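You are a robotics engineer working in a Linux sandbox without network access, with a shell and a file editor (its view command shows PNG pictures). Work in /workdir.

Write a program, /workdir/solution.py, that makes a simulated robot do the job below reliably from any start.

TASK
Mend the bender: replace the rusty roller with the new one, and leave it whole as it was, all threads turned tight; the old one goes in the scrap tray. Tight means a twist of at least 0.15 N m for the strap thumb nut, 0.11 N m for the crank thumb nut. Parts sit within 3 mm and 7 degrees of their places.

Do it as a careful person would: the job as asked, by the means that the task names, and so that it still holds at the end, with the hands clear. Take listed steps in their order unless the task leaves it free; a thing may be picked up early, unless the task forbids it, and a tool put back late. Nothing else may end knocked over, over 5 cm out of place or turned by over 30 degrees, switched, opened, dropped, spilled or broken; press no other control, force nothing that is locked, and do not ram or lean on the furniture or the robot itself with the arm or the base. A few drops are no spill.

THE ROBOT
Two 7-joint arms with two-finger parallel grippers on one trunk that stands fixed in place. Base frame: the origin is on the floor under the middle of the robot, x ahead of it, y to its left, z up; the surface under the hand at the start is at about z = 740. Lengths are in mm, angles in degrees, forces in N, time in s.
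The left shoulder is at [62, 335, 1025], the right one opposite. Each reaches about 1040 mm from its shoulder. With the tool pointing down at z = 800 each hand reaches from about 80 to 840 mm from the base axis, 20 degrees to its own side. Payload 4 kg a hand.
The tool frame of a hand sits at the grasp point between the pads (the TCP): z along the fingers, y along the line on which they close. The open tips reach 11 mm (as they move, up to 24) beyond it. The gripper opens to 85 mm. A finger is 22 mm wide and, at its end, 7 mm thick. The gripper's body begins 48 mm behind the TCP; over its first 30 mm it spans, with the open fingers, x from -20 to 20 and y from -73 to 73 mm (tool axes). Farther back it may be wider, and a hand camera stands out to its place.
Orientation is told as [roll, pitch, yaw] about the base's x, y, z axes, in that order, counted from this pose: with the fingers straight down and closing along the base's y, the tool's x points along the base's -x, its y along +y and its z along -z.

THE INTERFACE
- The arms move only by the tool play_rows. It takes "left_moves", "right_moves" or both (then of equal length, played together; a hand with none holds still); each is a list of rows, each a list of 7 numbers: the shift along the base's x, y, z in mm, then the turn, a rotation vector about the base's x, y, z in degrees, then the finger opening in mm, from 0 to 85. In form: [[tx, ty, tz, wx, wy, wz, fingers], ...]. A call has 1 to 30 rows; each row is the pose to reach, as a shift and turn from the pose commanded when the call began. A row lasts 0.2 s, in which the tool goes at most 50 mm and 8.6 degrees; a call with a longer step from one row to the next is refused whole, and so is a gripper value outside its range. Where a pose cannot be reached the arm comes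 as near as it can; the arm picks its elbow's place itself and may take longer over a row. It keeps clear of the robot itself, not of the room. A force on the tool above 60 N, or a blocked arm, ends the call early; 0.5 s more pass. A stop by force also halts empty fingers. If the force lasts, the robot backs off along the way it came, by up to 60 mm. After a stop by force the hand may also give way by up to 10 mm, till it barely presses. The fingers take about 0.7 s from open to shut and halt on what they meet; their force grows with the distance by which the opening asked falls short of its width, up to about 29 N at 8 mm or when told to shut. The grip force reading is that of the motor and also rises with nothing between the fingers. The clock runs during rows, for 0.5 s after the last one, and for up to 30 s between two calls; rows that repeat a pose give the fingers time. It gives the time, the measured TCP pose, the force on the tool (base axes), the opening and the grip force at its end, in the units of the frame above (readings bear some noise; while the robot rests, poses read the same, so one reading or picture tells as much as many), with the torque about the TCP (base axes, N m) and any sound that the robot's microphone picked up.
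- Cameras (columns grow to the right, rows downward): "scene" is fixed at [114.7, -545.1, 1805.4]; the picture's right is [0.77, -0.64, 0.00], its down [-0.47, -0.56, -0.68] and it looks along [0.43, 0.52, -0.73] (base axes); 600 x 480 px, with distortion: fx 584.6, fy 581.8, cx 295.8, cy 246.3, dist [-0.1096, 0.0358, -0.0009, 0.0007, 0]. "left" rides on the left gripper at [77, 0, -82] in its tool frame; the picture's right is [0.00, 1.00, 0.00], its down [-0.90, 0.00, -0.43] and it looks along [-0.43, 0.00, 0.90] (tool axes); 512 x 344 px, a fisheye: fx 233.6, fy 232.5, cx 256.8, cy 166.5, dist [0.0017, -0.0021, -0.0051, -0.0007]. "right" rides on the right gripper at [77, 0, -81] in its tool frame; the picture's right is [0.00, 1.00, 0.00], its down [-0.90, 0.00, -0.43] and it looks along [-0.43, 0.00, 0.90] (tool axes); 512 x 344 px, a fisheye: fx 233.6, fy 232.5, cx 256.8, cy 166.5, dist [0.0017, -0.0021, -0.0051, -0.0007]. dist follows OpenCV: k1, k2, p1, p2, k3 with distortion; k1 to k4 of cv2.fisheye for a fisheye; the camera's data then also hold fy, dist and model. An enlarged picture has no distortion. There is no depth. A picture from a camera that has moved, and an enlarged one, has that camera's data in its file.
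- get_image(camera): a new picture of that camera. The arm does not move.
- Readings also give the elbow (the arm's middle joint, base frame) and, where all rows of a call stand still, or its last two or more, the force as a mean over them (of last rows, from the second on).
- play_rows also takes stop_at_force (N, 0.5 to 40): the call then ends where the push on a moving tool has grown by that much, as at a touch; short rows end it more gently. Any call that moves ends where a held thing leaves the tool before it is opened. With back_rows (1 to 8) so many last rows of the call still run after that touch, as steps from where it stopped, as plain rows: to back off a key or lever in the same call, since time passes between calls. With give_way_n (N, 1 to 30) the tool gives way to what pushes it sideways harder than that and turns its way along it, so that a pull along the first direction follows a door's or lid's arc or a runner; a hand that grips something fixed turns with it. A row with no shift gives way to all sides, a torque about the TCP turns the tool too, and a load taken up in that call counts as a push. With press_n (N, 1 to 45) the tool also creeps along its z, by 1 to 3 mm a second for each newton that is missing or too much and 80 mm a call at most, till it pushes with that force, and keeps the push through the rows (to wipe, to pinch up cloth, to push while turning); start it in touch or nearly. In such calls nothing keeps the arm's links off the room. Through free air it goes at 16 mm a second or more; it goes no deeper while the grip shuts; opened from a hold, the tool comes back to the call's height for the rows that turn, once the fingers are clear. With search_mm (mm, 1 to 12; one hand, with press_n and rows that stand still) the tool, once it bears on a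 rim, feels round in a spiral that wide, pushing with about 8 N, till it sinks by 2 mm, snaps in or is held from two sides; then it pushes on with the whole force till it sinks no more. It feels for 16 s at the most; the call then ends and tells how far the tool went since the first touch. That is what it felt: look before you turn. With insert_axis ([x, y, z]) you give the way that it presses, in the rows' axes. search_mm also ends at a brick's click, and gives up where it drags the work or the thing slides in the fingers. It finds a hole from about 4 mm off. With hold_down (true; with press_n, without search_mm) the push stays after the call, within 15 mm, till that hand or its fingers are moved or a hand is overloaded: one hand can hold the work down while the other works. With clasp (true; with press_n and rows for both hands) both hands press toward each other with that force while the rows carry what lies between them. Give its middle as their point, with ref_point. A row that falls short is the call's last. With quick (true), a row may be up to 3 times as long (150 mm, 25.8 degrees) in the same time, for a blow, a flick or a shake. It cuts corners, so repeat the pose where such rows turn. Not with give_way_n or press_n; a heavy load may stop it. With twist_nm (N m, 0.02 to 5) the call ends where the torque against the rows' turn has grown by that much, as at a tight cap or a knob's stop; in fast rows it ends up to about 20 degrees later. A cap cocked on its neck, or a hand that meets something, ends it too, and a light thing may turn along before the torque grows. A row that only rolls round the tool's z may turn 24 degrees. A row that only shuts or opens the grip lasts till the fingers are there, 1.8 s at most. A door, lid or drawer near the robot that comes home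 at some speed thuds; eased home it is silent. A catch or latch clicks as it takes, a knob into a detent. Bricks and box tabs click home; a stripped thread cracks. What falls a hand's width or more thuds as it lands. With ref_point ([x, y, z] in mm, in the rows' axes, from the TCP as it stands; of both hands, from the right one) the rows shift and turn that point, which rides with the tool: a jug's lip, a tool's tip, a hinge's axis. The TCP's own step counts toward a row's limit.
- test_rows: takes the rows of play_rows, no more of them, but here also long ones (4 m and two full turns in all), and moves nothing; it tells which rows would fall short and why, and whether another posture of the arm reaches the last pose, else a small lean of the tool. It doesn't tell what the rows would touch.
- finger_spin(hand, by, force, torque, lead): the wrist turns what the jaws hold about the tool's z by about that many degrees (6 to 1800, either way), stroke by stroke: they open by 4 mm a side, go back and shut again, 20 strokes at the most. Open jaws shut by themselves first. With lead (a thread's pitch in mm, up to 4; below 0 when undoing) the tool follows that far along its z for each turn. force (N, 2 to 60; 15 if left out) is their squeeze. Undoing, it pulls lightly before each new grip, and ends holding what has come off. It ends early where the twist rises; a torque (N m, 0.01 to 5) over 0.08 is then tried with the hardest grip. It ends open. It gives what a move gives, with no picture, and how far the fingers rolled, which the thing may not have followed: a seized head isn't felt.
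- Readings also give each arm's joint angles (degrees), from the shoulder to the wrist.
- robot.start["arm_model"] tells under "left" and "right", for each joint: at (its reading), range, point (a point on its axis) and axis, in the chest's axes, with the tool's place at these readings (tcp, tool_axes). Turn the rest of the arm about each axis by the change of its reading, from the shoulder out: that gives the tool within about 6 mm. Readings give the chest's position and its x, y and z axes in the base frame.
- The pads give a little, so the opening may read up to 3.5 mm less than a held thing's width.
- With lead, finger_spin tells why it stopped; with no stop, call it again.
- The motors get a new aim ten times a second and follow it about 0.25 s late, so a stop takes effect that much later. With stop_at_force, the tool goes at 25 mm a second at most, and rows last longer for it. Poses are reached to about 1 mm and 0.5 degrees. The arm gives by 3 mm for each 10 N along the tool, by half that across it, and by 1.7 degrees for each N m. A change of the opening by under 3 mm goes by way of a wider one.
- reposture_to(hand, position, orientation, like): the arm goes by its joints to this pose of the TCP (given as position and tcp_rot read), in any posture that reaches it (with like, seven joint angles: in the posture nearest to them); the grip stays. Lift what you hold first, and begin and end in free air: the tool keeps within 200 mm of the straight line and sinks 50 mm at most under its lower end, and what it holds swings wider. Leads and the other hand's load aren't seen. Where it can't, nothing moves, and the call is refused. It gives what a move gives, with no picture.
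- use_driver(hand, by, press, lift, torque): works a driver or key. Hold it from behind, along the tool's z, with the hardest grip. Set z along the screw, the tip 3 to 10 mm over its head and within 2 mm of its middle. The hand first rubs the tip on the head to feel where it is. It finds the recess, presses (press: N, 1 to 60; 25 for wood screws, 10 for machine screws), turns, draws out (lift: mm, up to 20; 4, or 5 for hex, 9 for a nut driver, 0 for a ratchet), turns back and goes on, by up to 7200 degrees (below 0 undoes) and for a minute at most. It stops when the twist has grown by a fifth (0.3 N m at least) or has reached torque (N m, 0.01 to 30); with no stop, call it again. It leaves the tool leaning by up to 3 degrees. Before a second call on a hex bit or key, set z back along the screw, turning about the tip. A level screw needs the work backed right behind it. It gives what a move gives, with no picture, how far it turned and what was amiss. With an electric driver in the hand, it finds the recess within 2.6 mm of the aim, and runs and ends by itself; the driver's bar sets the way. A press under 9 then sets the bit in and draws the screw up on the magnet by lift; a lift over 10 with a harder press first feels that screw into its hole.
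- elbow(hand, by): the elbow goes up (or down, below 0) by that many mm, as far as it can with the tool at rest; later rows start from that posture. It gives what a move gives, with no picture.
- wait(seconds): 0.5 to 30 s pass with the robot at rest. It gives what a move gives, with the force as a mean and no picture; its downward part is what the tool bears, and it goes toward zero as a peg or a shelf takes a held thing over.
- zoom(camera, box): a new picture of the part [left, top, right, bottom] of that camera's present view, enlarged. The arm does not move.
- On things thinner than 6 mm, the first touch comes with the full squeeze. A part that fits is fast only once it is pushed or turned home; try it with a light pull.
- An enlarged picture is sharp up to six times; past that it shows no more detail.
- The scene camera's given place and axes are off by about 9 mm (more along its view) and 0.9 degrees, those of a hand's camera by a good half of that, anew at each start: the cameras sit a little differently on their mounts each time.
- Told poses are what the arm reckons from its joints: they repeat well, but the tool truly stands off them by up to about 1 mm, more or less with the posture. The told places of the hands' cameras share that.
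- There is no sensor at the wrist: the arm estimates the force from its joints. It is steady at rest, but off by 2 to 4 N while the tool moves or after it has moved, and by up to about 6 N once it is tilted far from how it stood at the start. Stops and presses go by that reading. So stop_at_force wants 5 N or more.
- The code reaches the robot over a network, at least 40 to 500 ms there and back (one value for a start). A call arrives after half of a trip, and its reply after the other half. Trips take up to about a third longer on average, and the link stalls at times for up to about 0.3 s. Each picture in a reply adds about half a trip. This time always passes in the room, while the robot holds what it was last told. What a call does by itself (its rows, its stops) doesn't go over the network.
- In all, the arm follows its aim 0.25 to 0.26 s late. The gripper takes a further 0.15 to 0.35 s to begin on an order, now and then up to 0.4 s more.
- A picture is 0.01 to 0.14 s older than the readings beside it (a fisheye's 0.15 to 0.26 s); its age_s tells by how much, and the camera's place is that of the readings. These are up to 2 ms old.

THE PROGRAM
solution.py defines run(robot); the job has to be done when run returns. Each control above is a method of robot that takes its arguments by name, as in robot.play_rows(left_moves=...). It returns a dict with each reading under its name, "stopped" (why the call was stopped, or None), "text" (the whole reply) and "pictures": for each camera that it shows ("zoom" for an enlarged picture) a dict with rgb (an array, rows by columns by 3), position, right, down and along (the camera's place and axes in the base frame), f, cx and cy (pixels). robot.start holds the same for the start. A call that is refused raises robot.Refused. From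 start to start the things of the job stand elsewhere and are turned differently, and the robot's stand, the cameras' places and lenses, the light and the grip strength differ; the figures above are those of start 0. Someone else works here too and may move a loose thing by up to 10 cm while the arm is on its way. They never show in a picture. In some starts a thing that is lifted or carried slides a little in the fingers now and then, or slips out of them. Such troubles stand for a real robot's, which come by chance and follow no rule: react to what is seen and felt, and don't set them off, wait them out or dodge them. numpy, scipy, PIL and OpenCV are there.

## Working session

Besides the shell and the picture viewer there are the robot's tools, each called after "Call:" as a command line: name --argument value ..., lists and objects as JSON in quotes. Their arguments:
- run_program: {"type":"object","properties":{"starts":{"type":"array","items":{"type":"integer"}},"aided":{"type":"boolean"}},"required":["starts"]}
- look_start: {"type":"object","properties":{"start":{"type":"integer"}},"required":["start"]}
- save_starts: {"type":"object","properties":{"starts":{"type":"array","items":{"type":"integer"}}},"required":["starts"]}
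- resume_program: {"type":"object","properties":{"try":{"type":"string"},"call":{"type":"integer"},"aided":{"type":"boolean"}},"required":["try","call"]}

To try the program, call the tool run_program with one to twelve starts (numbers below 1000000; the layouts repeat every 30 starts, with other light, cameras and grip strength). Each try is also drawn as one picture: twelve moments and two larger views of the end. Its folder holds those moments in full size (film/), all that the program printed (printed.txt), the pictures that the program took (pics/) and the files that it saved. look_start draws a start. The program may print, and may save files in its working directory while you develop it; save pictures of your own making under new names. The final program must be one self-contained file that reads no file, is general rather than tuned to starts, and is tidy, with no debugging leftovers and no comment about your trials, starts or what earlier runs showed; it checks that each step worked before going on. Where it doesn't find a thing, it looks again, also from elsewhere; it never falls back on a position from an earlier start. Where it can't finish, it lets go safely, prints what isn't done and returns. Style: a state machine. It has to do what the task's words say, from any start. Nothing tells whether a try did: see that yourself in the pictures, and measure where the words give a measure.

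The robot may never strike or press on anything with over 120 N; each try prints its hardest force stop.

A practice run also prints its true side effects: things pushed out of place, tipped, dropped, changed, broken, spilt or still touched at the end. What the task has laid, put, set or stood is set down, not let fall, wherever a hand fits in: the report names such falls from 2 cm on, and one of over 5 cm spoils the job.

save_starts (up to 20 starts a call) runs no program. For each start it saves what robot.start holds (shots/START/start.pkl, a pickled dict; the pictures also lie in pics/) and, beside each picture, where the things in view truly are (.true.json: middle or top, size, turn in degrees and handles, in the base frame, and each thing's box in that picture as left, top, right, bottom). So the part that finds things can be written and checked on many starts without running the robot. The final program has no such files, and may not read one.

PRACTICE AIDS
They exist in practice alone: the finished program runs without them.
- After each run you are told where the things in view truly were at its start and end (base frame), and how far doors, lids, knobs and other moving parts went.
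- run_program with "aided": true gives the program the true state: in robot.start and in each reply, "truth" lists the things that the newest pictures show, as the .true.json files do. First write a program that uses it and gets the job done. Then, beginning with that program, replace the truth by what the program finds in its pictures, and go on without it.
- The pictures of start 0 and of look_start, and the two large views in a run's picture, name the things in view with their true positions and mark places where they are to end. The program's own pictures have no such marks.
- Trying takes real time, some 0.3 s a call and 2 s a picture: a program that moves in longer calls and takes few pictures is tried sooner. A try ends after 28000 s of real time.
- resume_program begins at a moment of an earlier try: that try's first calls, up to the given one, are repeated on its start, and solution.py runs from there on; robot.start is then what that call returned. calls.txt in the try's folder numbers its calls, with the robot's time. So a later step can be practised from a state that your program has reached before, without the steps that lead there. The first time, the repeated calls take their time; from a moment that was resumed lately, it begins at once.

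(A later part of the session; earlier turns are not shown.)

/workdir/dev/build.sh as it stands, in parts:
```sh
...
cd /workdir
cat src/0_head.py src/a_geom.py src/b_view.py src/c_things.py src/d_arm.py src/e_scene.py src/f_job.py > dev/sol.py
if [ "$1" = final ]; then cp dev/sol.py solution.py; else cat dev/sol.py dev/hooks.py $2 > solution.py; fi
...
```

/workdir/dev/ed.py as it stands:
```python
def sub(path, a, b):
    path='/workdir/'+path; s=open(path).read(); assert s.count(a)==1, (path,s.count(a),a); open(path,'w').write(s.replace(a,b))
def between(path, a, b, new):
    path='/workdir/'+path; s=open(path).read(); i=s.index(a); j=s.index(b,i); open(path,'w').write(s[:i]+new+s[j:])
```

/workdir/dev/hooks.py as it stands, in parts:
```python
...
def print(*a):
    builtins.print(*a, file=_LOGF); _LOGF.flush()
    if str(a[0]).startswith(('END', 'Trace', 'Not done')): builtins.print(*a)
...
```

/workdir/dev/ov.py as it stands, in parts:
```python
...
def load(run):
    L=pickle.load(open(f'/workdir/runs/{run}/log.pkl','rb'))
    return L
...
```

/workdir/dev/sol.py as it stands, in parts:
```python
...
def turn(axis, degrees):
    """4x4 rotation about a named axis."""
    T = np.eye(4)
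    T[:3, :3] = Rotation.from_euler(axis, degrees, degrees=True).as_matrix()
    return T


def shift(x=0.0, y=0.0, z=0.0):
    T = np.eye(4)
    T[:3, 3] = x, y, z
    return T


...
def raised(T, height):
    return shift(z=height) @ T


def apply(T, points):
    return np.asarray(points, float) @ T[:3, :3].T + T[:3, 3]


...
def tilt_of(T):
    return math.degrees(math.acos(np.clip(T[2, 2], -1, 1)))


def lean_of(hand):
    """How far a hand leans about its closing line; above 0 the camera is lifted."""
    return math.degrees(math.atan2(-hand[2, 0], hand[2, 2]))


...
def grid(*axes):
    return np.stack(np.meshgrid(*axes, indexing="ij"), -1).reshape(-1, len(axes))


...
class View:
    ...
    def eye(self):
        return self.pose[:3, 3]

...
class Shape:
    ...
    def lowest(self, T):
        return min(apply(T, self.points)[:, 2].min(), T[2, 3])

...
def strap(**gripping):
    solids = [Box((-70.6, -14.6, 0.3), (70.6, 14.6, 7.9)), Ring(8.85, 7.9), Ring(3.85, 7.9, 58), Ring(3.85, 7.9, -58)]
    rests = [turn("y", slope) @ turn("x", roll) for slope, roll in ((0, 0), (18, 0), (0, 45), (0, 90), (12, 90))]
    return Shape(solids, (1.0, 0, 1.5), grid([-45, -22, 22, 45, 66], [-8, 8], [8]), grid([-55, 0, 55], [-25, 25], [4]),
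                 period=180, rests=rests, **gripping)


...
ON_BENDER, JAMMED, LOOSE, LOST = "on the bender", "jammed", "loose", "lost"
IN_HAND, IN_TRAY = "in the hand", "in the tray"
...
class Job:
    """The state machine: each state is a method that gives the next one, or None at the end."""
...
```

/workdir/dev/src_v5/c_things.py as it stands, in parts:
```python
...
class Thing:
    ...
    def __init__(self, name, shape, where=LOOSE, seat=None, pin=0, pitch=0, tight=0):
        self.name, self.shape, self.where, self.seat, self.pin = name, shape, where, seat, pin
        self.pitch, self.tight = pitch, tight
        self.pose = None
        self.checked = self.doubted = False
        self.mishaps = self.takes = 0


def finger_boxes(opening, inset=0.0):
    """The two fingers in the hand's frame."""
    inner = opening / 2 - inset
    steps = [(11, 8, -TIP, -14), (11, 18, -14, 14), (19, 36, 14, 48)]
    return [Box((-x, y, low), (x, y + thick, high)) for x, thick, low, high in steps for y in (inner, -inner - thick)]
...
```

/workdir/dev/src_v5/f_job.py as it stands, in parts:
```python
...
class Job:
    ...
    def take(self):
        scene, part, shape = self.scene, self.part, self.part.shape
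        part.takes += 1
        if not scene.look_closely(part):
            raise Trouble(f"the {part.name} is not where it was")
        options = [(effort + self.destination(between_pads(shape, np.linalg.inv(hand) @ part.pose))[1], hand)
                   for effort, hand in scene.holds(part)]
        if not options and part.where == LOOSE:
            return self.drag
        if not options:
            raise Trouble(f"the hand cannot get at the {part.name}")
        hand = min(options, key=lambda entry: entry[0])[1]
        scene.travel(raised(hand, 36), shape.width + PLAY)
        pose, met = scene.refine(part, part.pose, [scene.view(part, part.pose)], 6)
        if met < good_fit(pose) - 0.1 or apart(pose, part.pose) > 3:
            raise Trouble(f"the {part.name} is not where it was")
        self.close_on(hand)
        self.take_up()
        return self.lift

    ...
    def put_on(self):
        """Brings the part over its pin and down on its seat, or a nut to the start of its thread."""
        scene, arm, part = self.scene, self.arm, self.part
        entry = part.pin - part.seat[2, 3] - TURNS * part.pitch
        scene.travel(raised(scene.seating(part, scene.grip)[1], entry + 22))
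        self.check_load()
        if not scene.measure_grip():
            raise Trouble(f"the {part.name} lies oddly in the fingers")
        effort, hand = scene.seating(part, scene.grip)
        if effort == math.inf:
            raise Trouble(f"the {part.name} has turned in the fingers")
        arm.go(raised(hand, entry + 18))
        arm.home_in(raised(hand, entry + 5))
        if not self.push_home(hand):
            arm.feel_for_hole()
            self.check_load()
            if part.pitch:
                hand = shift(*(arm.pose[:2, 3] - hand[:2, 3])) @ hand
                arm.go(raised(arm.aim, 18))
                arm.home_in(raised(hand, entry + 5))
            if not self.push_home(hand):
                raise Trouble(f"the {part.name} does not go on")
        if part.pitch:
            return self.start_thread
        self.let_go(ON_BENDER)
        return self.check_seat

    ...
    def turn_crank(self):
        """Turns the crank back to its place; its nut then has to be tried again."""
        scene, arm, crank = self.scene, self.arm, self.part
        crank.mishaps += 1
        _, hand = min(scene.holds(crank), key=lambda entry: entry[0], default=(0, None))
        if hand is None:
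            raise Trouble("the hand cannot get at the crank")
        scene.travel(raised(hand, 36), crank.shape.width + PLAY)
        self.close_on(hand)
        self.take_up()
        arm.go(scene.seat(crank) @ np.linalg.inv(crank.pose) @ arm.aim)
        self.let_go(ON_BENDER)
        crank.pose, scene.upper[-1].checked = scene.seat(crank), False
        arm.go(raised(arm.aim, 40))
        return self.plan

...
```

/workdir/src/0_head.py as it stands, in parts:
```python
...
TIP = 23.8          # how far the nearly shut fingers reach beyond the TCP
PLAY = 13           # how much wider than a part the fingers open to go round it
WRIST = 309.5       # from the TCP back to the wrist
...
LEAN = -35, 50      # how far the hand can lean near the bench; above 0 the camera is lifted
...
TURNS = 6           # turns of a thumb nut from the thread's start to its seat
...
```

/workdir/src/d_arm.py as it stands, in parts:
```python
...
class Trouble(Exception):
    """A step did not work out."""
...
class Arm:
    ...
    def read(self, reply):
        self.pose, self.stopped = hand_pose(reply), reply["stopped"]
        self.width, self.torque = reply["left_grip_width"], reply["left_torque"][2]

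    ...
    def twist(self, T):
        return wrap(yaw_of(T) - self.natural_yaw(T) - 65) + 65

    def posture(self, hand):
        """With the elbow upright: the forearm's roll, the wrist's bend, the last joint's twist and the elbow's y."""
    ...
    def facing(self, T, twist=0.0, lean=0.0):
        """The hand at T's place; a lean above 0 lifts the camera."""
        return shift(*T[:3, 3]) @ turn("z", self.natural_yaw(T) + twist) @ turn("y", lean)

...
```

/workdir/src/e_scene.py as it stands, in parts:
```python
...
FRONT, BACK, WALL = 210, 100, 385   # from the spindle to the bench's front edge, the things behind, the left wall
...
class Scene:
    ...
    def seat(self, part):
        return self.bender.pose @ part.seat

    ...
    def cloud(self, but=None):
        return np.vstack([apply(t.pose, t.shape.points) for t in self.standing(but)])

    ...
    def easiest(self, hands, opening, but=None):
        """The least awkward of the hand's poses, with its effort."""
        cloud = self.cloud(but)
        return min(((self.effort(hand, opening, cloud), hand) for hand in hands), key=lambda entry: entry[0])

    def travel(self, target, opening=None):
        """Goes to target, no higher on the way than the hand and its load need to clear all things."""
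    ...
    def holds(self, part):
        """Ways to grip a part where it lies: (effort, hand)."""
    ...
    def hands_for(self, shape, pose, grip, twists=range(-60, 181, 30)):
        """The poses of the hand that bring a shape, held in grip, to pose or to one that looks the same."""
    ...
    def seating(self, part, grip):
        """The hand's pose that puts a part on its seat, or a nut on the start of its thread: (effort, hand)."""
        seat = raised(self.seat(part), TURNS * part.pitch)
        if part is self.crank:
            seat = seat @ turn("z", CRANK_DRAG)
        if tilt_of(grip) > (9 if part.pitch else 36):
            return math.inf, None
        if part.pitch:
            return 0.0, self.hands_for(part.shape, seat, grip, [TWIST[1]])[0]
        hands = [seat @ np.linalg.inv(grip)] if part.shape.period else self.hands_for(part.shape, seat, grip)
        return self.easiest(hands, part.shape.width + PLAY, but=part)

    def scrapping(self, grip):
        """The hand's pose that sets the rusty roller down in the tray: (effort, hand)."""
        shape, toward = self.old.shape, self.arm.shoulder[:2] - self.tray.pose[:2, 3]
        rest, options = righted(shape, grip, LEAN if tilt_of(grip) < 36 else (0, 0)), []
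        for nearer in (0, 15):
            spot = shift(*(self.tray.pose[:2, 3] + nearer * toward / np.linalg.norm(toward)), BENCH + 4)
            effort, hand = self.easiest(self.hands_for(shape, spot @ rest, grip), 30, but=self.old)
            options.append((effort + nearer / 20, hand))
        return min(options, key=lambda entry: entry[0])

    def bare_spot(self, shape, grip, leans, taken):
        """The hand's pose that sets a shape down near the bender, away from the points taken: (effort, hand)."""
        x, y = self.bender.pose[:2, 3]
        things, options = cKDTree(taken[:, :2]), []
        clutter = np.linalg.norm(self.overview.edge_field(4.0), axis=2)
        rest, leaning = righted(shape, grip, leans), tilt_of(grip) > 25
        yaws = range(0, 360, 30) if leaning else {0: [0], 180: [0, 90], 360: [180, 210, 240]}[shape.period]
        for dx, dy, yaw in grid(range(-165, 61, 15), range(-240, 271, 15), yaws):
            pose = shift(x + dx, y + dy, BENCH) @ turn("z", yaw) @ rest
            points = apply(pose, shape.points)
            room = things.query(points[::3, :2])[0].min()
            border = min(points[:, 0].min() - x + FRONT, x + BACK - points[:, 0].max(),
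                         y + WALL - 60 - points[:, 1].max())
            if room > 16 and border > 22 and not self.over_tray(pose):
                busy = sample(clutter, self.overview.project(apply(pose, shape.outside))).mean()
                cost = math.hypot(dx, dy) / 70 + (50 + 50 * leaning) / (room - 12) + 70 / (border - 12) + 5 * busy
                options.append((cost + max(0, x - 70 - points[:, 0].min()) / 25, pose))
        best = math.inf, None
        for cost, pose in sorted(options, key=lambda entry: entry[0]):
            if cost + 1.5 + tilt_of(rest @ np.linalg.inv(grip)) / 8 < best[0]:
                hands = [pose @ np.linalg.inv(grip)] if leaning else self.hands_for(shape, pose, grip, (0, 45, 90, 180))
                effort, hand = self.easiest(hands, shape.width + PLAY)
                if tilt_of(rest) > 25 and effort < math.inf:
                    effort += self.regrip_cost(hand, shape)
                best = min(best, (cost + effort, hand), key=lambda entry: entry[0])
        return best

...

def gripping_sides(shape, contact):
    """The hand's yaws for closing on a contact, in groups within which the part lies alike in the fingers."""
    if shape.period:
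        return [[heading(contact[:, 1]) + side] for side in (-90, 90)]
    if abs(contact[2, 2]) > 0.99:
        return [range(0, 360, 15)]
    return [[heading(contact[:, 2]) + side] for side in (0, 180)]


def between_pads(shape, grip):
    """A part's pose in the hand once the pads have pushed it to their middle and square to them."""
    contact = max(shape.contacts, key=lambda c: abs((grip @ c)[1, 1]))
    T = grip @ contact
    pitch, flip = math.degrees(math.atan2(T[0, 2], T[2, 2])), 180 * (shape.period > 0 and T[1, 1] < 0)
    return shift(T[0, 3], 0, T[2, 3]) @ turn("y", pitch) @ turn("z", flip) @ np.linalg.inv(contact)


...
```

```bash
cd /workdir && sed -n 1,40p dev/t12.py | cut -c1-200; python3 - <<'EOF'
exec(open('dev/ed.py').read())
between('src/e_scene.py','    def holds(self, part):','    def hands_for(','''    def holds(self, part, way=np.eye(4)):
        """Ways to grip a part where it lies, or once it is drawn along a way: (effort, hand)."""
        shape, pose = part.shape, way @ part.pose
        contacts, fallen = [pose @ contact for contact in shape.contacts], tilt_of(pose) > 10
        contacts = [T for T in contacts if abs(T[2, 1]) < 0.5] or contacts
        leans = (0, 10, 20, 30, -15) + (40, LEAN[1], -25, LEAN[0]) * fallen
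        for contact, lean in itertools.product(contacts if fallen else contacts[:1], leans):
            room = contact[2, 3] - shape.lowest(pose) - 1.3
            sin, cos = abs(math.sin(math.radians(lean))), math.cos(math.radians(lean))
            corner = np.clip((room - 2.5 * cos) / (sin + 1e-6), 5, 11)
            depth = min(shape.depth, (room - corner * sin) / cos)
            back = turn("y", lean) @ shift(np.sign(lean) * (corner - 11), 0, TIP - depth)
            for yaws in gripping_sides(shape, contact):
                effort, hand = self.easiest([shift(*contact[:3, 3]) @ turn("z", yaw) @ back for yaw in yaws],
                                            shape.width + PLAY, but=part)
                if effort < math.inf and depth > 0:
                    yield effort + (11 - corner) / 3, hand

    def dragging(self, part):
        """The hand's pose with its shut fingers on a part's top, and the way along which to draw the part.

        That is the roomiest of the ways that end where the part can be gripped, or else the roomiest of all.
        """
        points, others = apply(part.pose, part.shape.points), cKDTree(self.cloud(part))
        top = shift(*points[points[:, 2] > points[:, 2].max() - 2].mean(0))
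        hands = [self.arm.facing(top, twist, lean) @ shift(z=TIP) for twist, lean in grid(range(0, 180, 30), (0, 15))]
        effort, hand = self.easiest(hands, 0, but=part)
        if effort == math.inf:
            raise Trouble(f"the hand cannot get at the {part.name}")
        edge = points[:, 0].min() - (self.bender.pose[0, 3] - FRONT) - 20

        def gaps(way):
            return [min(25, edge + k * way[0], others.query(points + k * way)[0].min()) for k in (0.15, 0.4, 0.7, 1)]

        ways = [far * turn("z", yaw)[:3, 0] for far in (25, 40, 55) for yaw in range(0, 360, 15)]
        ways.sort(key=lambda way: -sum(gaps(way)))
        least = min(3, gaps(np.zeros(3))[0] - 0.5)
        freeing = (way for way in ways if min(gaps(way)) > least and any(self.holds(part, shift(*0.8 * way))))
        return hand, shift(*next(freeing, ways[0]))

''')
EOF
awk 'length>120' src/*.py; dev/build.sh
cat > dev/t23.py <<'EOF'
exec(open("/workdir/dev/t12.py").read().split("\nif __name__")[0])
import time
L=load('032_start66')
for i in (39,50,54,58,62,66,70,74,78):
    e=L[i]; j=Job(R); s=j.scene
    for t in s.things: t.pose=e['poses'][t.name]
    s.strap.pose=e['fit'][2]
    for p in s.upper: p.where=LOOSE
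    s.old.where=IN_TRAY
    t=time.time(); hand,way=s.dragging(s.strap)
    print(i,np.round(s.strap.pose[:2,3]),np.round(way[:2,3]),[round(min([x[0] for x in s.holds(s.strap,shift(*k*way[:3,3]))],default=99),1) for k in (0,0.8,1)],round(time.time()-t,1))
L=load('032_start71'); e=L[30]; j=Job(R); s=j.scene; arm=j.arm
for t in s.things: t.pose=e['poses'][t.name]
for p in s.upper: p.where=LOOSE
s.old.where=IN_TRAY
hand=raised(e['hand'],-36); s.held=s.new; s.grip=between_pads(s.new.shape,np.linalg.inv(hand)@s.new.pose)
arm.pose=arm.aim=raised(hand,15); arm.width=14.5
ef,tg=s.seating(s.new,s.grip); tg=raised(tg,100); print(ef,np.round(arm.posture(tg)),arm.twist(tg))
got=[]; arm.go=lambda *c,**k: got.extend(c)
try: s.travel(tg)
except Trouble: pass
for T in got: print(np.round(T[:3,3]),round(arm.twist(T)),round(lean_of(T)),np.round(arm.posture(T)),round(np.linalg.norm(apply(T,(0,0,WRIST))-arm.shoulder)))
EOF
python3 dev/t23.py
```

```text
exec(open('/workdir/dev/ov.py').read().split("if __name__")[0])
st=pickle.load(open('/workdir/shots/0/start.pkl','rb'))
class R: start=st
class OV:
    def edge_field(s,r): return np.zeros((4,4,2))
    def project(s,p): return np.zeros((len(p),2))
def mk(d):
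    j=Job(R); s=j.scene; s.overview=OV()
    for t in s.things:
        t.pose=d['poses'][t.name]
        if t.seat is not None and t.pose is not None: t.where=ON_BENDER if apart(t.pose,d['poses']['bender']@t.seat)<3 and t.pose[2,3]>760 else LOOSE
    p=[t for t in s.things if t.name==d['name']][0]; p.pose=d['P']; p.where=LOOSE; j.part=p
    return j,s,p
def lean(h): return round(math.degrees(math.atan2(-h[2,0],h[2,2])))
if __name__=='__main__':
  for d in sorted(pickle.load(open('/workdir/dev/dropposes.pkl','rb')),key=lambda d:d['name'][-9:]):
    if not d['ok']: continue
    j,s,p=mk(d); t0=time.time(); H=list(s.holds(p)); b=s.bender.pose[:3,3]
    opts=[(e+j.destination(between_pads(p.shape,np.linalg.inv(h)@p.pose))[1],h) for e,h,*_ in H]
    txt='NONE'
    if opts:
        e,h=min(opts,key=lambda o:o[0]); g=between_pads(p.shape,np.linalg.inv(h)@p.pose); s.held,s.grip=p,g
        stt=j.destination(g)[0].__name__; txt=f'{stt} lean {lean(h)} e {e:.0f} {np.round(s.arm.posture(h)).astype(int).tolist()}'
        if stt=='park' and tilt_of(g)>25:
            e2,h2=s.parking(LEAN); txt+=' NO PARK' if h2 is None else f' -> lean {lean(h2)} rest {tilt_of(h2@g):.0f} {np.round(s.arm.posture(h2)).astype(int).tolist()} {time.time()-t0:.0f}s'
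    if tilt_of(p.pose)>10 or p.pose[2,3]>750 or not opts: print(d['id'],p.name[-11:],f'{tilt_of(p.pose):.0f}',np.round(p.shape.middle(p.pose)-b).astype(int).tolist(),len(H),txt)
1758 solution.py
39 [546. -22.] [-55.   0.] [99, np.float64(2.8), np.float64(1.5)] 0.4
50 [511. -11.] [-22. -13.] [99, np.float64(1.8), np.float64(1.5)] 0.2
54 [549. -21.] [-53.  14.] [99, np.float64(7.6), np.float64(2.0)] 0.4
58 [513. -12.] [-24.  -6.] [99, np.float64(1.8), np.float64(1.4)] 0.2
62 [549. -24.] [-53.  14.] [99, np.float64(7.6), np.float64(2.0)] 0.3
66 [512. -14.] [-24.  -6.] [99, np.float64(1.7), np.float64(1.4)] 0.2
70 [550. -14.] [-55.   0.] [99, np.float64(7.1), np.float64(1.9)] 0.2
74 [513. -15.] [-25.   0.] [99, np.float64(1.7), np.float64(1.4)] 0.2
78 [546. -14.] [-55.   0.] [99, np.float64(3.3), np.float64(1.5)] 0.2
4.315591381399745 [inf inf inf inf] -0.12075380296192861
[794.  88. 861.] 154 -15 [  8.  73. 149. 230.] 717
[788.  89. 861.] 147 -13 [  7.  75. 143. 228.] 717
[782.  90. 861.] 141 -12 [  7.  76. 137. 227.] 717
[776.  91. 861.] 134 -11 [  6.  77. 131. 226.] 718
[770.  92. 861.] 128 -9 [  6.  78. 125. 224.] 718
[764.  93. 861.] 121 -8 [  5.  80. 119. 223.] 718
[758.  94. 860.] 115 -7 [  5.  81. 112. 221.] 718
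[752.  95. 860.] 109 -6 [  5.  82. 106. 220.] 718
[746.  95. 859.] 102 -5 [  4.  83. 100. 218.] 718
[740.  96. 859.] 96 -4 [  4.  84.  94. 217.] 719
[734.  97. 863.] 89 -4 [  4.  86.  88. 215.] 720
[728.  98. 868.] 83 -3 [  3.  88.  81. 214.] 721
[722.  99. 873.] 77 -3 [inf inf inf inf] 722
[716. 100. 878.] 70 -3 [inf inf inf inf] 723
[710. 101. 883.] 64 -4 [inf inf inf inf] 725
[704. 101. 888.] 57 -4 [inf inf inf inf] 726
[698. 102. 892.] 51 -5 [inf inf inf inf] 727
[691. 103. 897.] 45 -6 [inf inf inf inf] 729
[685. 104. 910.] 38 -7 [inf inf inf inf] 732
[679. 105. 915.] 32 -8 [inf inf inf inf] 733
[673. 106. 916.] 25 -9 [inf inf inf inf] 733
[667. 107. 917.] 19 -11 [inf inf inf inf] 733
[661. 107. 922.] 13 -12 [inf inf inf inf] 735
[655. 108. 927.] 6 -13 [inf inf inf inf] 736
[649. 109. 927.] 0 -15 [inf inf inf inf] 735
[649. 109. 927.] 0 -15 [inf inf inf inf] 735
```

```bash
cd /workdir && python3 - <<'EOF'
exec(open('dev/ed.py').read())
sub('src/e_scene.py','''        return self.easiest(hands, part.shape.width + PLAY, but=part)

    def scrapping''','''        hands = [hand for hand in hands if self.arm.posture(raised(hand, part.entry + 22))[0] < math.inf]
        return self.easiest(hands, part.shape.width + PLAY, but=part)

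    def scrapping''')
sub('src/e_scene.py','''        return min(((self.effort(hand, opening, cloud), hand) for hand in hands), key=lambda entry: entry[0])
''','''        return least((self.effort(hand, opening, cloud), hand) for hand in hands)
''')
sub('src/e_scene.py','''        least = min(3, gaps(np.zeros(3))[0] - 0.5)
        freeing = (way for way in ways if min(gaps(way)) > least and any(self.holds(part, shift(*0.8 * way))))
''','''        needed = min(3, gaps(np.zeros(3))[0] - 0.5)
        freeing = (way for way in ways if min(gaps(way)) > needed and any(self.holds(part, shift(*0.8 * way))))
''')
sub('src/e_scene.py','''        return min(options, key=lambda entry: entry[0])

    def bare_spot''','''        return least(options)

    def bare_spot''')
sub('src/e_scene.py','''best = min(best, (cost + effort, hand), key=lambda entry: entry[0])''','''best = least([best, (cost + effort, hand)])''')
sub('src/e_scene.py','''def gripping_sides(shape, contact):''','''def least(options):
    """The easiest of some options (effort, hand); the effort is infinite where there is none."""
    return min(options, key=lambda option: option[0], default=(math.inf, None))


def gripping_sides(shape, contact):''')
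sub('src/f_job.py','''        hand = min(options, key=lambda entry: entry[0])[1]
''','''        _, hand = least(options)
''')
sub('src/f_job.py','''_, hand = min(scene.holds(crank), key=lambda entry: entry[0], default=(0, None))''','''_, hand = least(scene.holds(crank))''')
sub('src/f_job.py','''        entry = part.pin - part.seat[2, 3] - TURNS * part.pitch
        scene.travel(raised(scene.seating(part, scene.grip)[1], entry + 22))
''','''        scene.travel(raised(scene.seating(part, scene.grip)[1], part.entry + 22))
''')
s=open('src/f_job.py').read()
s=s.replace('raised(hand, entry + ','raised(hand, part.entry + '); open('src/f_job.py','w').write(s)
sub('src/c_things.py','''        self.mishaps = self.takes = 0
''','''        self.mishaps = self.takes = 0

    @property
    def entry(self):
        """How far a part slides down its pin."""
        return self.pin - self.seat[2, 3] - TURNS * self.pitch
''')
EOF
grep -n 'entry' src/*.py; awk 'length>120' src/*.py; dev/build.sh; python3 dev/t23.py | sed -n 1,12p
```

```text
src/b_view.py:218:    return sorted(found, key=lambda entry: -entry[0])
src/c_things.py:106:    def entry(self):
src/e_scene.py:158:        hands = [hand for hand in hands if self.arm.posture(raised(hand, part.entry + 22))[0] < math.inf]
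src/e_scene.py:189:        for cost, pose in sorted(options, key=lambda entry: entry[0]):
src/e_scene.py:340:        return max(fits, key=lambda entry: entry[0])[1:]
src/e_scene.py:429:        met, grip = max(fits, key=lambda entry: entry[0])
src/f_job.py:247:        scene.travel(raised(scene.seating(part, scene.grip)[1], part.entry + 22))
src/f_job.py:254:        arm.go(raised(hand, part.entry + 18))
src/f_job.py:255:        arm.home_in(raised(hand, part.entry + 5))
src/f_job.py:262:                arm.home_in(raised(hand, part.entry + 5))
1768 solution.py
39 [546. -22.] [-55.   0.] [99, np.float64(2.8), np.float64(1.5)] 0.3
50 [511. -11.] [-22. -13.] [99, np.float64(1.8), np.float64(1.5)] 0.2
54 [549. -21.] [-53.  14.] [99, np.float64(7.6), np.float64(2.0)] 0.4
58 [513. -12.] [-24.  -6.] [99, np.float64(1.8), np.float64(1.4)] 0.2
62 [549. -24.] [-53.  14.] [99, np.float64(7.6), np.float64(2.0)] 0.3
66 [512. -14.] [-24.  -6.] [99, np.float64(1.7), np.float64(1.4)] 0.2
70 [550. -14.] [-55.   0.] [99, np.float64(7.1), np.float64(1.9)] 0.2
74 [513. -15.] [-25.   0.] [99, np.float64(1.7), np.float64(1.4)] 0.2
78 [546. -14.] [-55.   0.] [99, np.float64(3.3), np.float64(1.5)] 0.2
4.9505883955145045 [ 12.  95.  54. 243.] 59.58802643672243
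[794.  88. 861.] 154 -15 [  8.  73. 149. 230.] 717
[784.  90. 861.] 147 -14 [  8.  74. 143. 231.] 715
```

```bash
cd /workdir && sed -i 's/key=lambda entry: -entry\[0\]/key=lambda option: -option[0]/' src/b_view.py && sed -i 's/sorted(options, key=lambda entry: entry\[0\])/sorted(options, key=lambda option: option[0])/; s/max(fits, key=lambda entry: entry\[0\])/max(fits, key=lambda fit: fit[0])/' src/e_scene.py && sed -i 's/^SEED, P_OFF, P_ON = .*/SEED, P_OFF, P_ON = 3, 0.33, 0.33/' dev/x6.py && dev/build.sh dev dev/x6.py && cat dev/rep2.sh dev/rep3.sh
```

```text
1796 solution.py
#!/bin/bash
for d in $(ls -d /workdir/runs/$1_start* | sort -t t -k4 -n); do
  echo "== ${d##*/} $(grep -h '^END' $d/log.txt | cut -c1-60) $(grep -c 'mended' $d/log.txt) mended"
  grep 'DROP\|Mishap\|Trace\|Error\|leant\| drag \|make.*x2.*met 0.[5-9]\|make.*x2.*met 1' $d/log.txt | grep -v 'on purpose\|scrap tray met' | sed 's/ *make#[0-9]* x2/   /; s/ at \[[^]]*\]//; s/thumb //' | uniq -c | cut -c6-110 | head -${2:-22}
done
#!/bin/bash
# rep3.sh RUN START [LINES]: the log from the last drop on
f=/workdir/runs/$1_start$2/log.txt
n=$(grep -n "DROP" $f | tail -${4:-1} | head -1 | cut -d: -f1)
tail -n +$n $f | grep -v "on purpose\|get_clear\|met 0.00\|likely#\|survey\| x1 \|peek" | sed 's/thumb //; s/ \+/ /g; s/\.0\b//g' | cut -c1-${5:-130} | head -${3:-20}
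```

Call:
run_program --starts '[12,13,14,15,16,17,18,19,20,21,22,23]' --aided true

```text
start 12: the program ran to its end; ended at 1620 s after 553 calls; force stops 0; side effects: none; picture: runs/033_start12/film.png
truly, at the start (base frame, mm): guide roller middle [513.0, 190.0, 780.0], turned -90.0 degrees; guide roller middle [513.0, 130.0, 780.0], turned -90.0 degrees; new roller middle [418.0, 244.0, 766.0], turned -50.0 degrees; top strap middle [546.0, 160.0, 798.0], turned -90.0 degrees; bender crank middle [516.0, 160.0, 843.0], turned 180.0 degrees; strap thumb nut middle [546.0, 218.0, 809.0], turned -90.0 degrees; strap thumb nut middle [546.0, 102.0, 809.0], turned -90.0 degrees; crank thumb nut middle [546.0, 160.0, 846.0], turned -90.0 degrees; rusty roller middle [546.0, 160.0, 798.0], turned -90.0 degrees; tray top [606.0, -93.0, 744.0], turned -60.0 degrees; scrap tray middle [606.0, -93.0, 755.0], turned -60.0 degrees
truly, at the end (base frame, mm): guide roller middle [513.0, 190.0, 780.0], turned -90.0 degrees; guide roller middle [513.0, 130.0, 780.0], turned -90.0 degrees; new roller middle [545.0, 160.0, 798.0], turned -54.0 degrees; top strap middle [543.0, 163.0, 826.0], turned 88.0 degrees; bender crank middle [494.0, 331.0, 759.0], turned 167.0 degrees; strap thumb nut middle [486.0, -80.0, 747.0], turned -153.0 degrees; strap thumb nut middle [501.0, 400.0, 747.0], turned -24.0 degrees; crank thumb nut middle [501.0, -6.0, 747.0], turned 147.0 degrees; rusty roller middle [591.0, -100.0, 761.0], turned 52.0 degrees; tray top [607.0, -93.0, 744.0], turned -60.0 degrees; scrap tray middle [607.0, -93.0, 755.0], turned -60.0 degrees; leaflet middle [868.0, 130.0, 873.0], turned -97.0 degrees
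Not done: top strap, right strap thumb nut, left strap thumb nut, crank, crank thumb nut.
END t 1619.4 calls 553 mishaps 8 elbow (449.0, 'c29') leant 0 cpu 392

start 13: the program ran to its end; ended at 2578 s after 959 calls; force stops 0; side effects: fb top on the floor; picture: runs/033_start13/film.png
truly, at the start (base frame, mm): guide roller middle [514.0, 140.0, 780.0], turned -90.0 degrees; guide roller middle [514.0, 80.0, 780.0], turned -90.0 degrees; new roller middle [644.0, 44.0, 766.0], turned -77.0 degrees; top strap middle [546.0, 110.0, 798.0], turned -90.0 degrees; bender crank middle [516.0, 110.0, 843.0], turned 180.0 degrees; strap thumb nut middle [546.0, 168.0, 809.0], turned -90.0 degrees; strap thumb nut middle [546.0, 52.0, 809.0], turned -90.0 degrees; crank thumb nut middle [546.0, 110.0, 846.0], turned -90.0 degrees; rusty roller middle [546.0, 110.0, 798.0], turned -90.0 degrees; tray top [651.0, -108.0, 744.0], turned -89.0 degrees; scrap tray middle [651.0, -108.0, 755.0], turned -89.0 degrees
truly, at the end (base frame, mm): guide roller middle [514.0, 140.0, 780.0], turned -90.0 degrees; guide roller middle [514.0, 80.0, 780.0], turned -90.0 degrees; new roller middle [578.0, 252.0, 766.0], turned 38.0 degrees; top strap middle [557.0, -88.0, 744.0], turned -123.0 degrees; bender crank middle [530.0, 349.0, 759.0], turned 172.0 degrees; strap thumb nut middle [516.0, 275.0, 747.0], turned -94.0 degrees; strap thumb nut middle [535.0, -47.0, 747.0], turned 28.0 degrees; crank thumb nut middle [234.0, 380.0, 7.0], turned 109.0 degrees; rusty roller middle [651.0, -111.0, 770.0], turned -31.0 degrees; tray top [652.0, -109.0, 744.0], turned -89.0 degrees; scrap tray middle [652.0, -109.0, 755.0], turned -89.0 degrees; leaflet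 middle [885.0, 169.0, 873.0], turned -105.0 degrees
Not done: new roller, top strap, right strap thumb nut, left strap thumb nut, crank, crank thumb nut.
END t 2578.1 calls 959 mishaps 12 elbow (429.1, 'c897') leant 0 cpu 666

start 14: the program ran to its end; ended at 1681 s after 665 calls; force stops 0; side effects: none; picture: runs/033_start14/film.png
truly, at the start (base frame, mm): guide roller middle [513.0, 240.0, 780.0], turned -90.0 degrees; guide roller middle [513.0, 180.0, 780.0], turned -90.0 degrees; new roller middle [591.0, 377.0, 766.0], turned 31.0 degrees; top strap middle [546.0, 210.0, 798.0], turned -90.0 degrees; bender crank middle [516.0, 210.0, 843.0], turned 180.0 degrees; strap thumb nut middle [546.0, 268.0, 809.0], turned -90.0 degrees; strap thumb nut middle [546.0, 152.0, 809.0], turned -90.0 degrees; crank thumb nut middle [546.0, 210.0, 846.0], turned -90.0 degrees; rusty roller middle [546.0, 210.0, 798.0], turned -90.0 degrees; tray top [693.0, 131.0, 744.0], turned -93.0 degrees
truly, at the end (base frame, mm): guide roller middle [513.0, 240.0, 780.0], turned -90.0 degrees; guide roller middle [513.0, 180.0, 780.0], turned -90.0 degrees; new roller middle [546.0, 210.0, 798.0], turned -157.0 degrees; top strap middle [546.0, 209.0, 798.0], turned -90.0 degrees; bender crank middle [516.0, 211.0, 843.0], turned 178.0 degrees; strap thumb nut middle [546.0, 268.0, 809.0], turned -30.0 degrees; strap thumb nut middle [546.0, 152.0, 809.0], turned 17.0 degrees; crank thumb nut middle [546.0, 210.0, 846.0], turned -67.0 degrees; rusty roller middle [695.0, 132.0, 770.0], turned -115.0 degrees; tray top [693.0, 131.0, 744.0], turned -93.0 degrees; scrap tray middle [693.0, 131.0, 755.0], turned -93.0 degrees
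END t 1680.6 calls 665 mishaps 4 elbow (457.2, 'c87') leant 0 cpu 133

start 15: the program ran to its end; ended at 1431 s after 606 calls; force stops 0; side effects: none; picture: runs/033_start15/film.png
truly, at the start (base frame, mm): guide roller middle [513.0, 140.0, 780.0], turned -90.0 degrees; guide roller middle [513.0, 80.0, 780.0], turned -90.0 degrees; new roller middle [531.0, -77.0, 766.0], turned -145.0 degrees; top strap middle [546.0, 110.0, 798.0], turned -90.0 degrees; bender crank middle [516.0, 110.0, 843.0], turned 180.0 degrees; strap thumb nut middle [546.0, 168.0, 809.0], turned -90.0 degrees; strap thumb nut middle [546.0, 52.0, 809.0], turned -90.0 degrees; crank thumb nut middle [546.0, 110.0, 846.0], turned -90.0 degrees; rusty roller middle [546.0, 110.0, 798.0], turned -90.0 degrees; tray top [640.0, -61.0, 744.0], turned -88.0 degrees; scrap tray middle [640.0, -61.0, 755.0], turned -88.0 degrees; ukulele neck block middle [688.0, -290.0, 766.0], turned -90.0 degrees; leaflet middle [839.0, 228.0, 873.0], turned -98.0 degrees
truly, at the end (base frame, mm): guide roller middle [513.0, 140.0, 780.0], turned -90.0 degrees; guide roller middle [513.0, 80.0, 780.0], turned -90.0 degrees; new roller middle [546.0, 110.0, 798.0], turned -139.0 degrees; top strap middle [546.0, 110.0, 798.0], turned -90.0 degrees; bender crank middle [517.0, 109.0, 844.0], turned -179.0 degrees; strap thumb nut middle [546.0, 168.0, 809.0], turned 128.0 degrees; strap thumb nut middle [546.0, 52.0, 809.0], turned 32.0 degrees; crank thumb nut middle [546.0, 110.0, 846.0], turned 5.0 degrees; rusty roller middle [647.0, -68.0, 761.0], turned 175.0 degrees; tray top [640.0, -61.0, 744.0], turned -88.0 degrees; scrap tray middle [640.0, -61.0, 755.0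], turned -88.0 degrees; leaflet middle [839.0, 228.0, 873.0], turned -98.0 degrees
END t 1430.4 calls 606 mishaps 5 elbow (394.8, 'c92') leant 0 cpu 114

start 16: the program ran to its end; ended at 2153 s after 773 calls; force stops 0; side effects: none; picture: runs/033_start16/film.png
truly, at the start (base frame, mm): guide roller middle [514.0, 140.0, 780.0], turned -90.0 degrees; guide roller middle [514.0, 80.0, 780.0], turned -90.0 degrees; new roller middle [588.0, 284.0, 766.0], turned 79.0 degrees; top strap middle [546.0, 110.0, 798.0], turned -90.0 degrees; bender crank middle [516.0, 110.0, 843.0], turned 180.0 degrees; strap thumb nut middle [546.0, 168.0, 809.0], turned -90.0 degrees; strap thumb nut middle [546.0, 52.0, 809.0], turned -90.0 degrees; crank thumb nut middle [546.0, 110.0, 846.0], turned -90.0 degrees; rusty roller middle [546.0, 110.0, 798.0], turned -90.0 degrees; tray top [615.0, -52.0, 744.0], turned -68.0 degrees; scrap tray middle [615.0, -52.0, 755.0], turned -68.0 degrees
truly, at the end (base frame, mm): guide roller middle [514.0, 140.0, 780.0], turned -90.0 degrees; guide roller middle [514.0, 80.0, 780.0], turned -90.0 degrees; new roller middle [546.0, 110.0, 798.0], turned -47.0 degrees; top strap middle [546.0, 110.0, 798.0], turned 90.0 degrees; bender crank middle [418.0, 262.0, 759.0], turned -120.0 degrees; strap thumb nut middle [664.0, 471.0, 752.0], turned 18.0 degrees; strap thumb nut middle [546.0, 52.0, 809.0], turned -67.0 degrees; crank thumb nut middle [487.0, 276.0, 747.0], turned 175.0 degrees; rusty roller middle [615.0, -52.0, 770.0], turned -132.0 degrees; tray top [615.0, -52.0, 744.0], turned -68.0 degrees; leaflet middle [854.0, 128.0, 873.0], turned -87.0 degrees
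Not done: left strap thumb nut, crank, crank thumb nut.
END t 2153.2 calls 773 mishaps 8 elbow (371.8, 'c2') leant 0 cpu 520

start 17: the program ran to its end; ended at 1798 s after 657 calls; force stops 0; side effects: none; picture: runs/033_start17/film.png
truly, at the start (base frame, mm): guide roller middle [514.0, 140.0, 780.0], turned -90.0 degrees; guide roller middle [514.0, 80.0, 780.0], turned -90.0 degrees; new roller middle [512.0, -38.0, 766.0], turned 123.0 degrees; top strap middle [546.0, 110.0, 798.0], turned -90.0 degrees; bender crank middle [516.0, 110.0, 843.0], turned 180.0 degrees; strap thumb nut middle [546.0, 168.0, 809.0], turned -90.0 degrees; strap thumb nut middle [546.0, 52.0, 809.0], turned -90.0 degrees; crank thumb nut middle [546.0, 110.0, 846.0], turned -90.0 degrees; rusty roller middle [546.0, 110.0, 798.0], turned -90.0 degrees; tray top [652.0, 22.0, 744.0], turned -93.0 degrees; scrap tray middle [652.0, 22.0, 755.0], turned -93.0 degrees; ukulele neck block middle [688.0, -290.0, 766.0], turned -90.0 degrees
truly, at the end (base frame, mm): guide roller middle [514.0, 140.0, 780.0], turned -91.0 degrees; guide roller middle [513.0, 80.0, 780.0], turned -90.0 degrees; new roller middle [546.0, 110.0, 798.0], turned 141.0 degrees; top strap middle [546.0, 109.0, 798.0], turned -90.0 degrees; bender crank middle [516.0, 110.0, 844.0], turned 180.0 degrees; strap thumb nut middle [546.0, 168.0, 809.0], turned -69.0 degrees; strap thumb nut middle [546.0, 52.0, 809.0], turned -73.0 degrees; crank thumb nut middle [546.0, 110.0, 846.0], turned -4.0 degrees; rusty roller middle [652.0, 21.0, 770.0], turned -126.0 degrees; tray top [653.0, 22.0, 744.0], turned -93.0 degrees; scrap tray middle [653.0, 22.0, 755.0], turned -93.0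 degrees; leaflet middle [885.0, 163.0, 873.0], turned -107.0 degrees
END t 1796.9 calls 657 mishaps 5 elbow (381.0, 'c88') leant 0 cpu 162

start 18: the program ran to its end; ended at 1813 s after 692 calls; force stops 0; side effects: none; picture: runs/033_start18/film.png
truly, at the start (base frame, mm): guide roller middle [613.0, 140.0, 780.0], turned -90.0 degrees; guide roller middle [613.0, 80.0, 780.0], turned -90.0 degrees; new roller middle [716.0, 113.0, 766.0], turned -10.0 degrees; top strap middle [646.0, 110.0, 798.0], turned -90.0 degrees; bender crank middle [616.0, 110.0, 843.0], turned 180.0 degrees; strap thumb nut middle [646.0, 168.0, 809.0], turned -90.0 degrees; strap thumb nut middle [646.0, 52.0, 809.0], turned -90.0 degrees; crank thumb nut middle [646.0, 110.0, 846.0], turned -90.0 degrees; rusty roller middle [646.0, 110.0, 798.0], turned -90.0 degrees; tray top [727.0, -97.0, 744.0], turned -89.0 degrees
truly, at the end (base frame, mm): guide roller middle [614.0, 140.0, 780.0], turned -90.0 degrees; guide roller middle [613.0, 80.0, 780.0], turned -90.0 degrees; new roller middle [646.0, 111.0, 798.0], turned -90.0 degrees; top strap middle [647.0, 111.0, 798.0], turned 90.0 degrees; bender crank middle [558.0, 137.0, 767.0], turned 141.0 degrees; strap thumb nut middle [646.0, 168.0, 809.0], turned -37.0 degrees; strap thumb nut middle [646.0, 52.0, 809.0], turned 24.0 degrees; crank thumb nut middle [630.0, 305.0, 747.0], turned 179.0 degrees; rusty roller middle [726.0, -97.0, 770.0], turned 78.0 degrees; tray top [727.0, -97.0, 744.0], turned -89.0 degrees; scrap tray middle [727.0, -97.0, 755.0], turned -89.0 degrees; leaflet middle [908.0, 232.0, 873.0], turned -75.0 degrees
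Not done: crank, crank thumb nut.
END t 1813.2 calls 692 mishaps 5 elbow (350.0, 'c569') leant 0 cpu 284

start 19: the program ran to its end; ended at 1437 s after 597 calls; force stops 0; side effects: none; picture: runs/033_start19/film.png
truly, at the start (base frame, mm): guide roller middle [464.0, 190.0, 780.0], turned -90.0 degrees; guide roller middle [464.0, 130.0, 780.0], turned -90.0 degrees; new roller middle [494.0, 6.0, 766.0], turned -59.0 degrees; top strap middle [496.0, 160.0, 798.0], turned -90.0 degrees; bender crank middle [466.0, 160.0, 843.0], turned 180.0 degrees; strap thumb nut middle [496.0, 218.0, 809.0], turned -90.0 degrees; strap thumb nut middle [496.0, 102.0, 809.0], turned -90.0 degrees; crank thumb nut middle [496.0, 160.0, 846.0], turned -90.0 degrees; rusty roller middle [496.0, 160.0, 798.0], turned -90.0 degrees; tray top [609.0, -42.0, 744.0], turned -78.0 degrees; scrap tray middle [609.0, -42.0, 755.0], turned -78.0 degrees; ukulele neck block middle [638.0, -240.0, 766.0], turned -90.0 degrees; bridge plate middle [718.0, -240.0, 751.0], turned -90.0 degrees; bridge plate rest middle [718.0, -240.0, 744.0], turned -90.0 degrees
truly, at the end (base frame, mm): guide roller middle [464.0, 190.0, 780.0], turned -90.0 degrees; guide roller middle [464.0, 130.0, 780.0], turned -90.0 degrees; new roller middle [496.0, 160.0, 798.0], turned -45.0 degrees; top strap middle [497.0, 161.0, 798.0], turned -90.0 degrees; bender crank middle [466.0, 160.0, 843.0], turned 180.0 degrees; strap thumb nut middle [496.0, 218.0, 809.0], turned -64.0 degrees; strap thumb nut middle [496.0, 102.0, 809.0], turned 10.0 degrees; crank thumb nut middle [496.0, 160.0, 846.0], turned -18.0 degrees; rusty roller middle [611.0, -41.0, 770.0], turned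 -133.0 degrees; tray top [609.0, -42.0, 744.0], turned -78.0 degrees; scrap tray middle [609.0, -42.0, 755.0], turned -78.0 degrees
END t 1437.2 calls 597 mishaps 3 elbow (439.2, 'c87') leant 0 cpu 94

start 20: the program ran to its end; ended at 1150 s after 421 calls; force stops 0; side effects: none; picture: runs/033_start20/film.png
truly, at the start (base frame, mm): guide roller middle [514.0, 140.0, 780.0], turned -90.0 degrees; guide roller middle [514.0, 80.0, 780.0], turned -90.0 degrees; new roller middle [469.0, 262.0, 766.0], turned 99.0 degrees; top strap middle [546.0, 110.0, 798.0], turned -90.0 degrees; bender crank middle [516.0, 110.0, 843.0], turned 180.0 degrees; strap thumb nut middle [546.0, 168.0, 809.0], turned -90.0 degrees; strap thumb nut middle [546.0, 52.0, 809.0], turned -90.0 degrees; crank thumb nut middle [546.0, 110.0, 846.0], turned -90.0 degrees; rusty roller middle [546.0, 110.0, 798.0], turned -90.0 degrees; tray top [613.0, -97.0, 744.0], turned -89.0 degrees; scrap tray middle [613.0, -97.0, 755.0], turned -89.0 degrees; ukulele neck block middle [688.0, -290.0, 766.0], turned -90.0 degrees
truly, at the end (base frame, mm): guide roller middle [514.0, 140.0, 780.0], turned -90.0 degrees; guide roller middle [514.0, 80.0, 780.0], turned -90.0 degrees; new roller middle [432.0, -144.0, 754.0], turned -38.0 degrees; top strap middle [497.0, -45.0, 744.0], turned 135.0 degrees; bender crank middle [531.0, 350.0, 759.0], turned 180.0 degrees; strap thumb nut middle [412.0, 95.0, 747.0], turned 150.0 degrees; strap thumb nut middle [399.0, 177.0, 747.0], turned -143.0 degrees; crank thumb nut middle [562.0, 274.0, 747.0], turned 176.0 degrees; rusty roller middle [614.0, -97.0, 770.0], turned -136.0 degrees; tray top [614.0, -97.0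, 744.0], turned -89.0 degrees; scrap tray middle [614.0, -97.0, 755.0], turned -89.0 degrees; ukulele neck block middle [688.0, -290.0, 766.0], turned -90.0 degrees; bridge plate middle [768.0, -290.0, 751.0], turned -90.0 degrees; bridge plate rest middle [768.0, -290.0, 744.0], turned -90.0 degrees
Not done: new roller, top strap, right strap thumb nut, left strap thumb nut, crank, crank thumb nut.
END t 1150.2 calls 421 mishaps 13 elbow (405.1, 'c352') leant 0 cpu 166

start 21: the program ran to its end; ended at 1487 s after 636 calls; force stops 0; side effects: none; picture: runs/033_start21/film.png
truly, at the start (base frame, mm): guide roller middle [614.0, 190.0, 780.0], turned -90.0 degrees; guide roller middle [614.0, 130.0, 780.0], turned -90.0 degrees; new roller middle [563.0, 350.0, 766.0], turned 165.0 degrees; top strap middle [646.0, 160.0, 798.0], turned -90.0 degrees; bender crank middle [616.0, 160.0, 843.0], turned 180.0 degrees; strap thumb nut middle [646.0, 218.0, 809.0], turned -90.0 degrees; strap thumb nut middle [646.0, 102.0, 809.0], turned -90.0 degrees; crank thumb nut middle [646.0, 160.0, 846.0], turned -90.0 degrees; rusty roller middle [646.0, 160.0, 798.0], turned -90.0 degrees; tray top [662.0, -27.0, 744.0], turned -96.0 degrees; scrap tray middle [662.0, -27.0, 755.0], turned -96.0 degrees
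truly, at the end (base frame, mm): guide roller middle [614.0, 190.0, 780.0], turned -90.0 degrees; guide roller middle [613.0, 130.0, 780.0], turned -90.0 degrees; new roller middle [646.0, 160.0, 798.0], turned 141.0 degrees; top strap middle [646.0, 160.0, 798.0], turned -90.0 degrees; bender crank middle [617.0, 160.0, 844.0], turned -179.0 degrees; strap thumb nut middle [646.0, 218.0, 809.0], turned -137.0 degrees; strap thumb nut middle [646.0, 102.0, 809.0], turned 39.0 degrees; crank thumb nut middle [646.0, 160.0, 846.0], turned 123.0 degrees; rusty roller middle [662.0, -27.0, 770.0], turned -100.0 degrees; tray top [663.0, -27.0, 744.0], turned -96.0 degrees; scrap tray middle [663.0, -27.0, 755.0], turned -96.0 degrees; leaflet middle [922.0, 292.0, 873.0], turned -85.0 degrees
END t 1486.9 calls 636 mishaps 2 elbow (392.1, 'c302') leant 0 cpu 85

start 22: the program ran to its end; ended at 1549 s after 654 calls; force stops 0; side effects: none; picture: runs/033_start22/film.png
truly, at the start (base frame, mm): guide roller middle [464.0, 190.0, 780.0], turned -90.0 degrees; guide roller middle [464.0, 130.0, 780.0], turned -90.0 degrees; new roller middle [352.0, 180.0, 766.0], turned 96.0 degrees; top strap middle [496.0, 160.0, 798.0], turned -90.0 degrees; bender crank middle [466.0, 160.0, 843.0], turned 180.0 degrees; strap thumb nut middle [496.0, 218.0, 809.0], turned -90.0 degrees; strap thumb nut middle [496.0, 102.0, 809.0], turned -90.0 degrees; crank thumb nut middle [496.0, 160.0, 846.0], turned -90.0 degrees; rusty roller middle [496.0, 160.0, 798.0], turned -90.0 degrees; tray top [494.0, -70.0, 744.0], turned -109.0 degrees; scrap tray middle [494.0, -70.0, 755.0], turned -109.0 degrees; ukulele neck block middle [638.0, -240.0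, 766.0], turned -90.0 degrees
truly, at the end (base frame, mm): guide roller middle [464.0, 190.0, 780.0], turned -90.0 degrees; guide roller middle [463.0, 130.0, 780.0], turned -90.0 degrees; new roller middle [496.0, 160.0, 798.0], turned 103.0 degrees; top strap middle [496.0, 160.0, 798.0], turned 90.0 degrees; bender crank middle [467.0, 160.0, 844.0], turned -180.0 degrees; strap thumb nut middle [496.0, 218.0, 809.0], turned 88.0 degrees; strap thumb nut middle [496.0, 102.0, 809.0], turned -75.0 degrees; crank thumb nut middle [496.0, 160.0, 846.0], turned 165.0 degrees; rusty roller middle [494.0, -70.0, 770.0], turned -111.0 degrees; tray top [494.0, -70.0, 744.0], turned -109.0 degrees; scrap tray middle [494.0, -70.0, 755.0], turned -109.0 degrees
END t 1548.8 calls 654 mishaps 3 elbow (442.1, 'c88') leant 0 cpu 117

start 23: the program ran to its end; ended at 1698 s after 672 calls; force stops 0; side effects: none; picture: runs/033_start23/film.png
truly, at the start (base frame, mm): guide roller middle [613.0, 240.0, 780.0], turned -90.0 degrees; guide roller middle [613.0, 180.0, 780.0], turned -90.0 degrees; new roller middle [733.0, 121.0, 766.0], turned 21.0 degrees; top strap middle [646.0, 210.0, 798.0], turned -90.0 degrees; bender crank middle [616.0, 210.0, 843.0], turned 180.0 degrees; strap thumb nut middle [646.0, 268.0, 809.0], turned -90.0 degrees; strap thumb nut middle [646.0, 152.0, 809.0], turned -90.0 degrees; crank thumb nut middle [646.0, 210.0, 846.0], turned -90.0 degrees; rusty roller middle [646.0, 210.0, 798.0], turned -90.0 degrees; tray top [644.0, -3.0, 744.0], turned -63.0 degrees; scrap tray middle [644.0, -3.0, 755.0], turned -63.0 degrees
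truly, at the end (base frame, mm): guide roller middle [613.0, 240.0, 780.0], turned -90.0 degrees; guide roller middle [613.0, 180.0, 780.0], turned -90.0 degrees; new roller middle [646.0, 210.0, 798.0], turned -51.0 degrees; top strap middle [646.0, 210.0, 798.0], turned -90.0 degrees; bender crank middle [616.0, 209.0, 844.0], turned -178.0 degrees; strap thumb nut middle [646.0, 268.0, 809.0], turned -142.0 degrees; strap thumb nut middle [646.0, 152.0, 809.0], turned -60.0 degrees; crank thumb nut middle [646.0, 210.0, 846.0], turned -35.0 degrees; rusty roller middle [644.0, -3.0, 770.0], turned -97.0 degrees; tray top [644.0, -3.0, 744.0], turned -63.0 degrees; scrap tray middle [644.0, -3.0, 755.0], turned -63.0 degrees; leaflet middle [962.0, 241.0, 873.0], turned -94.0 degrees
END t 1697.8 calls 672 mishaps 4 elbow (457.0, 'c2') leant 0 cpu 140
```

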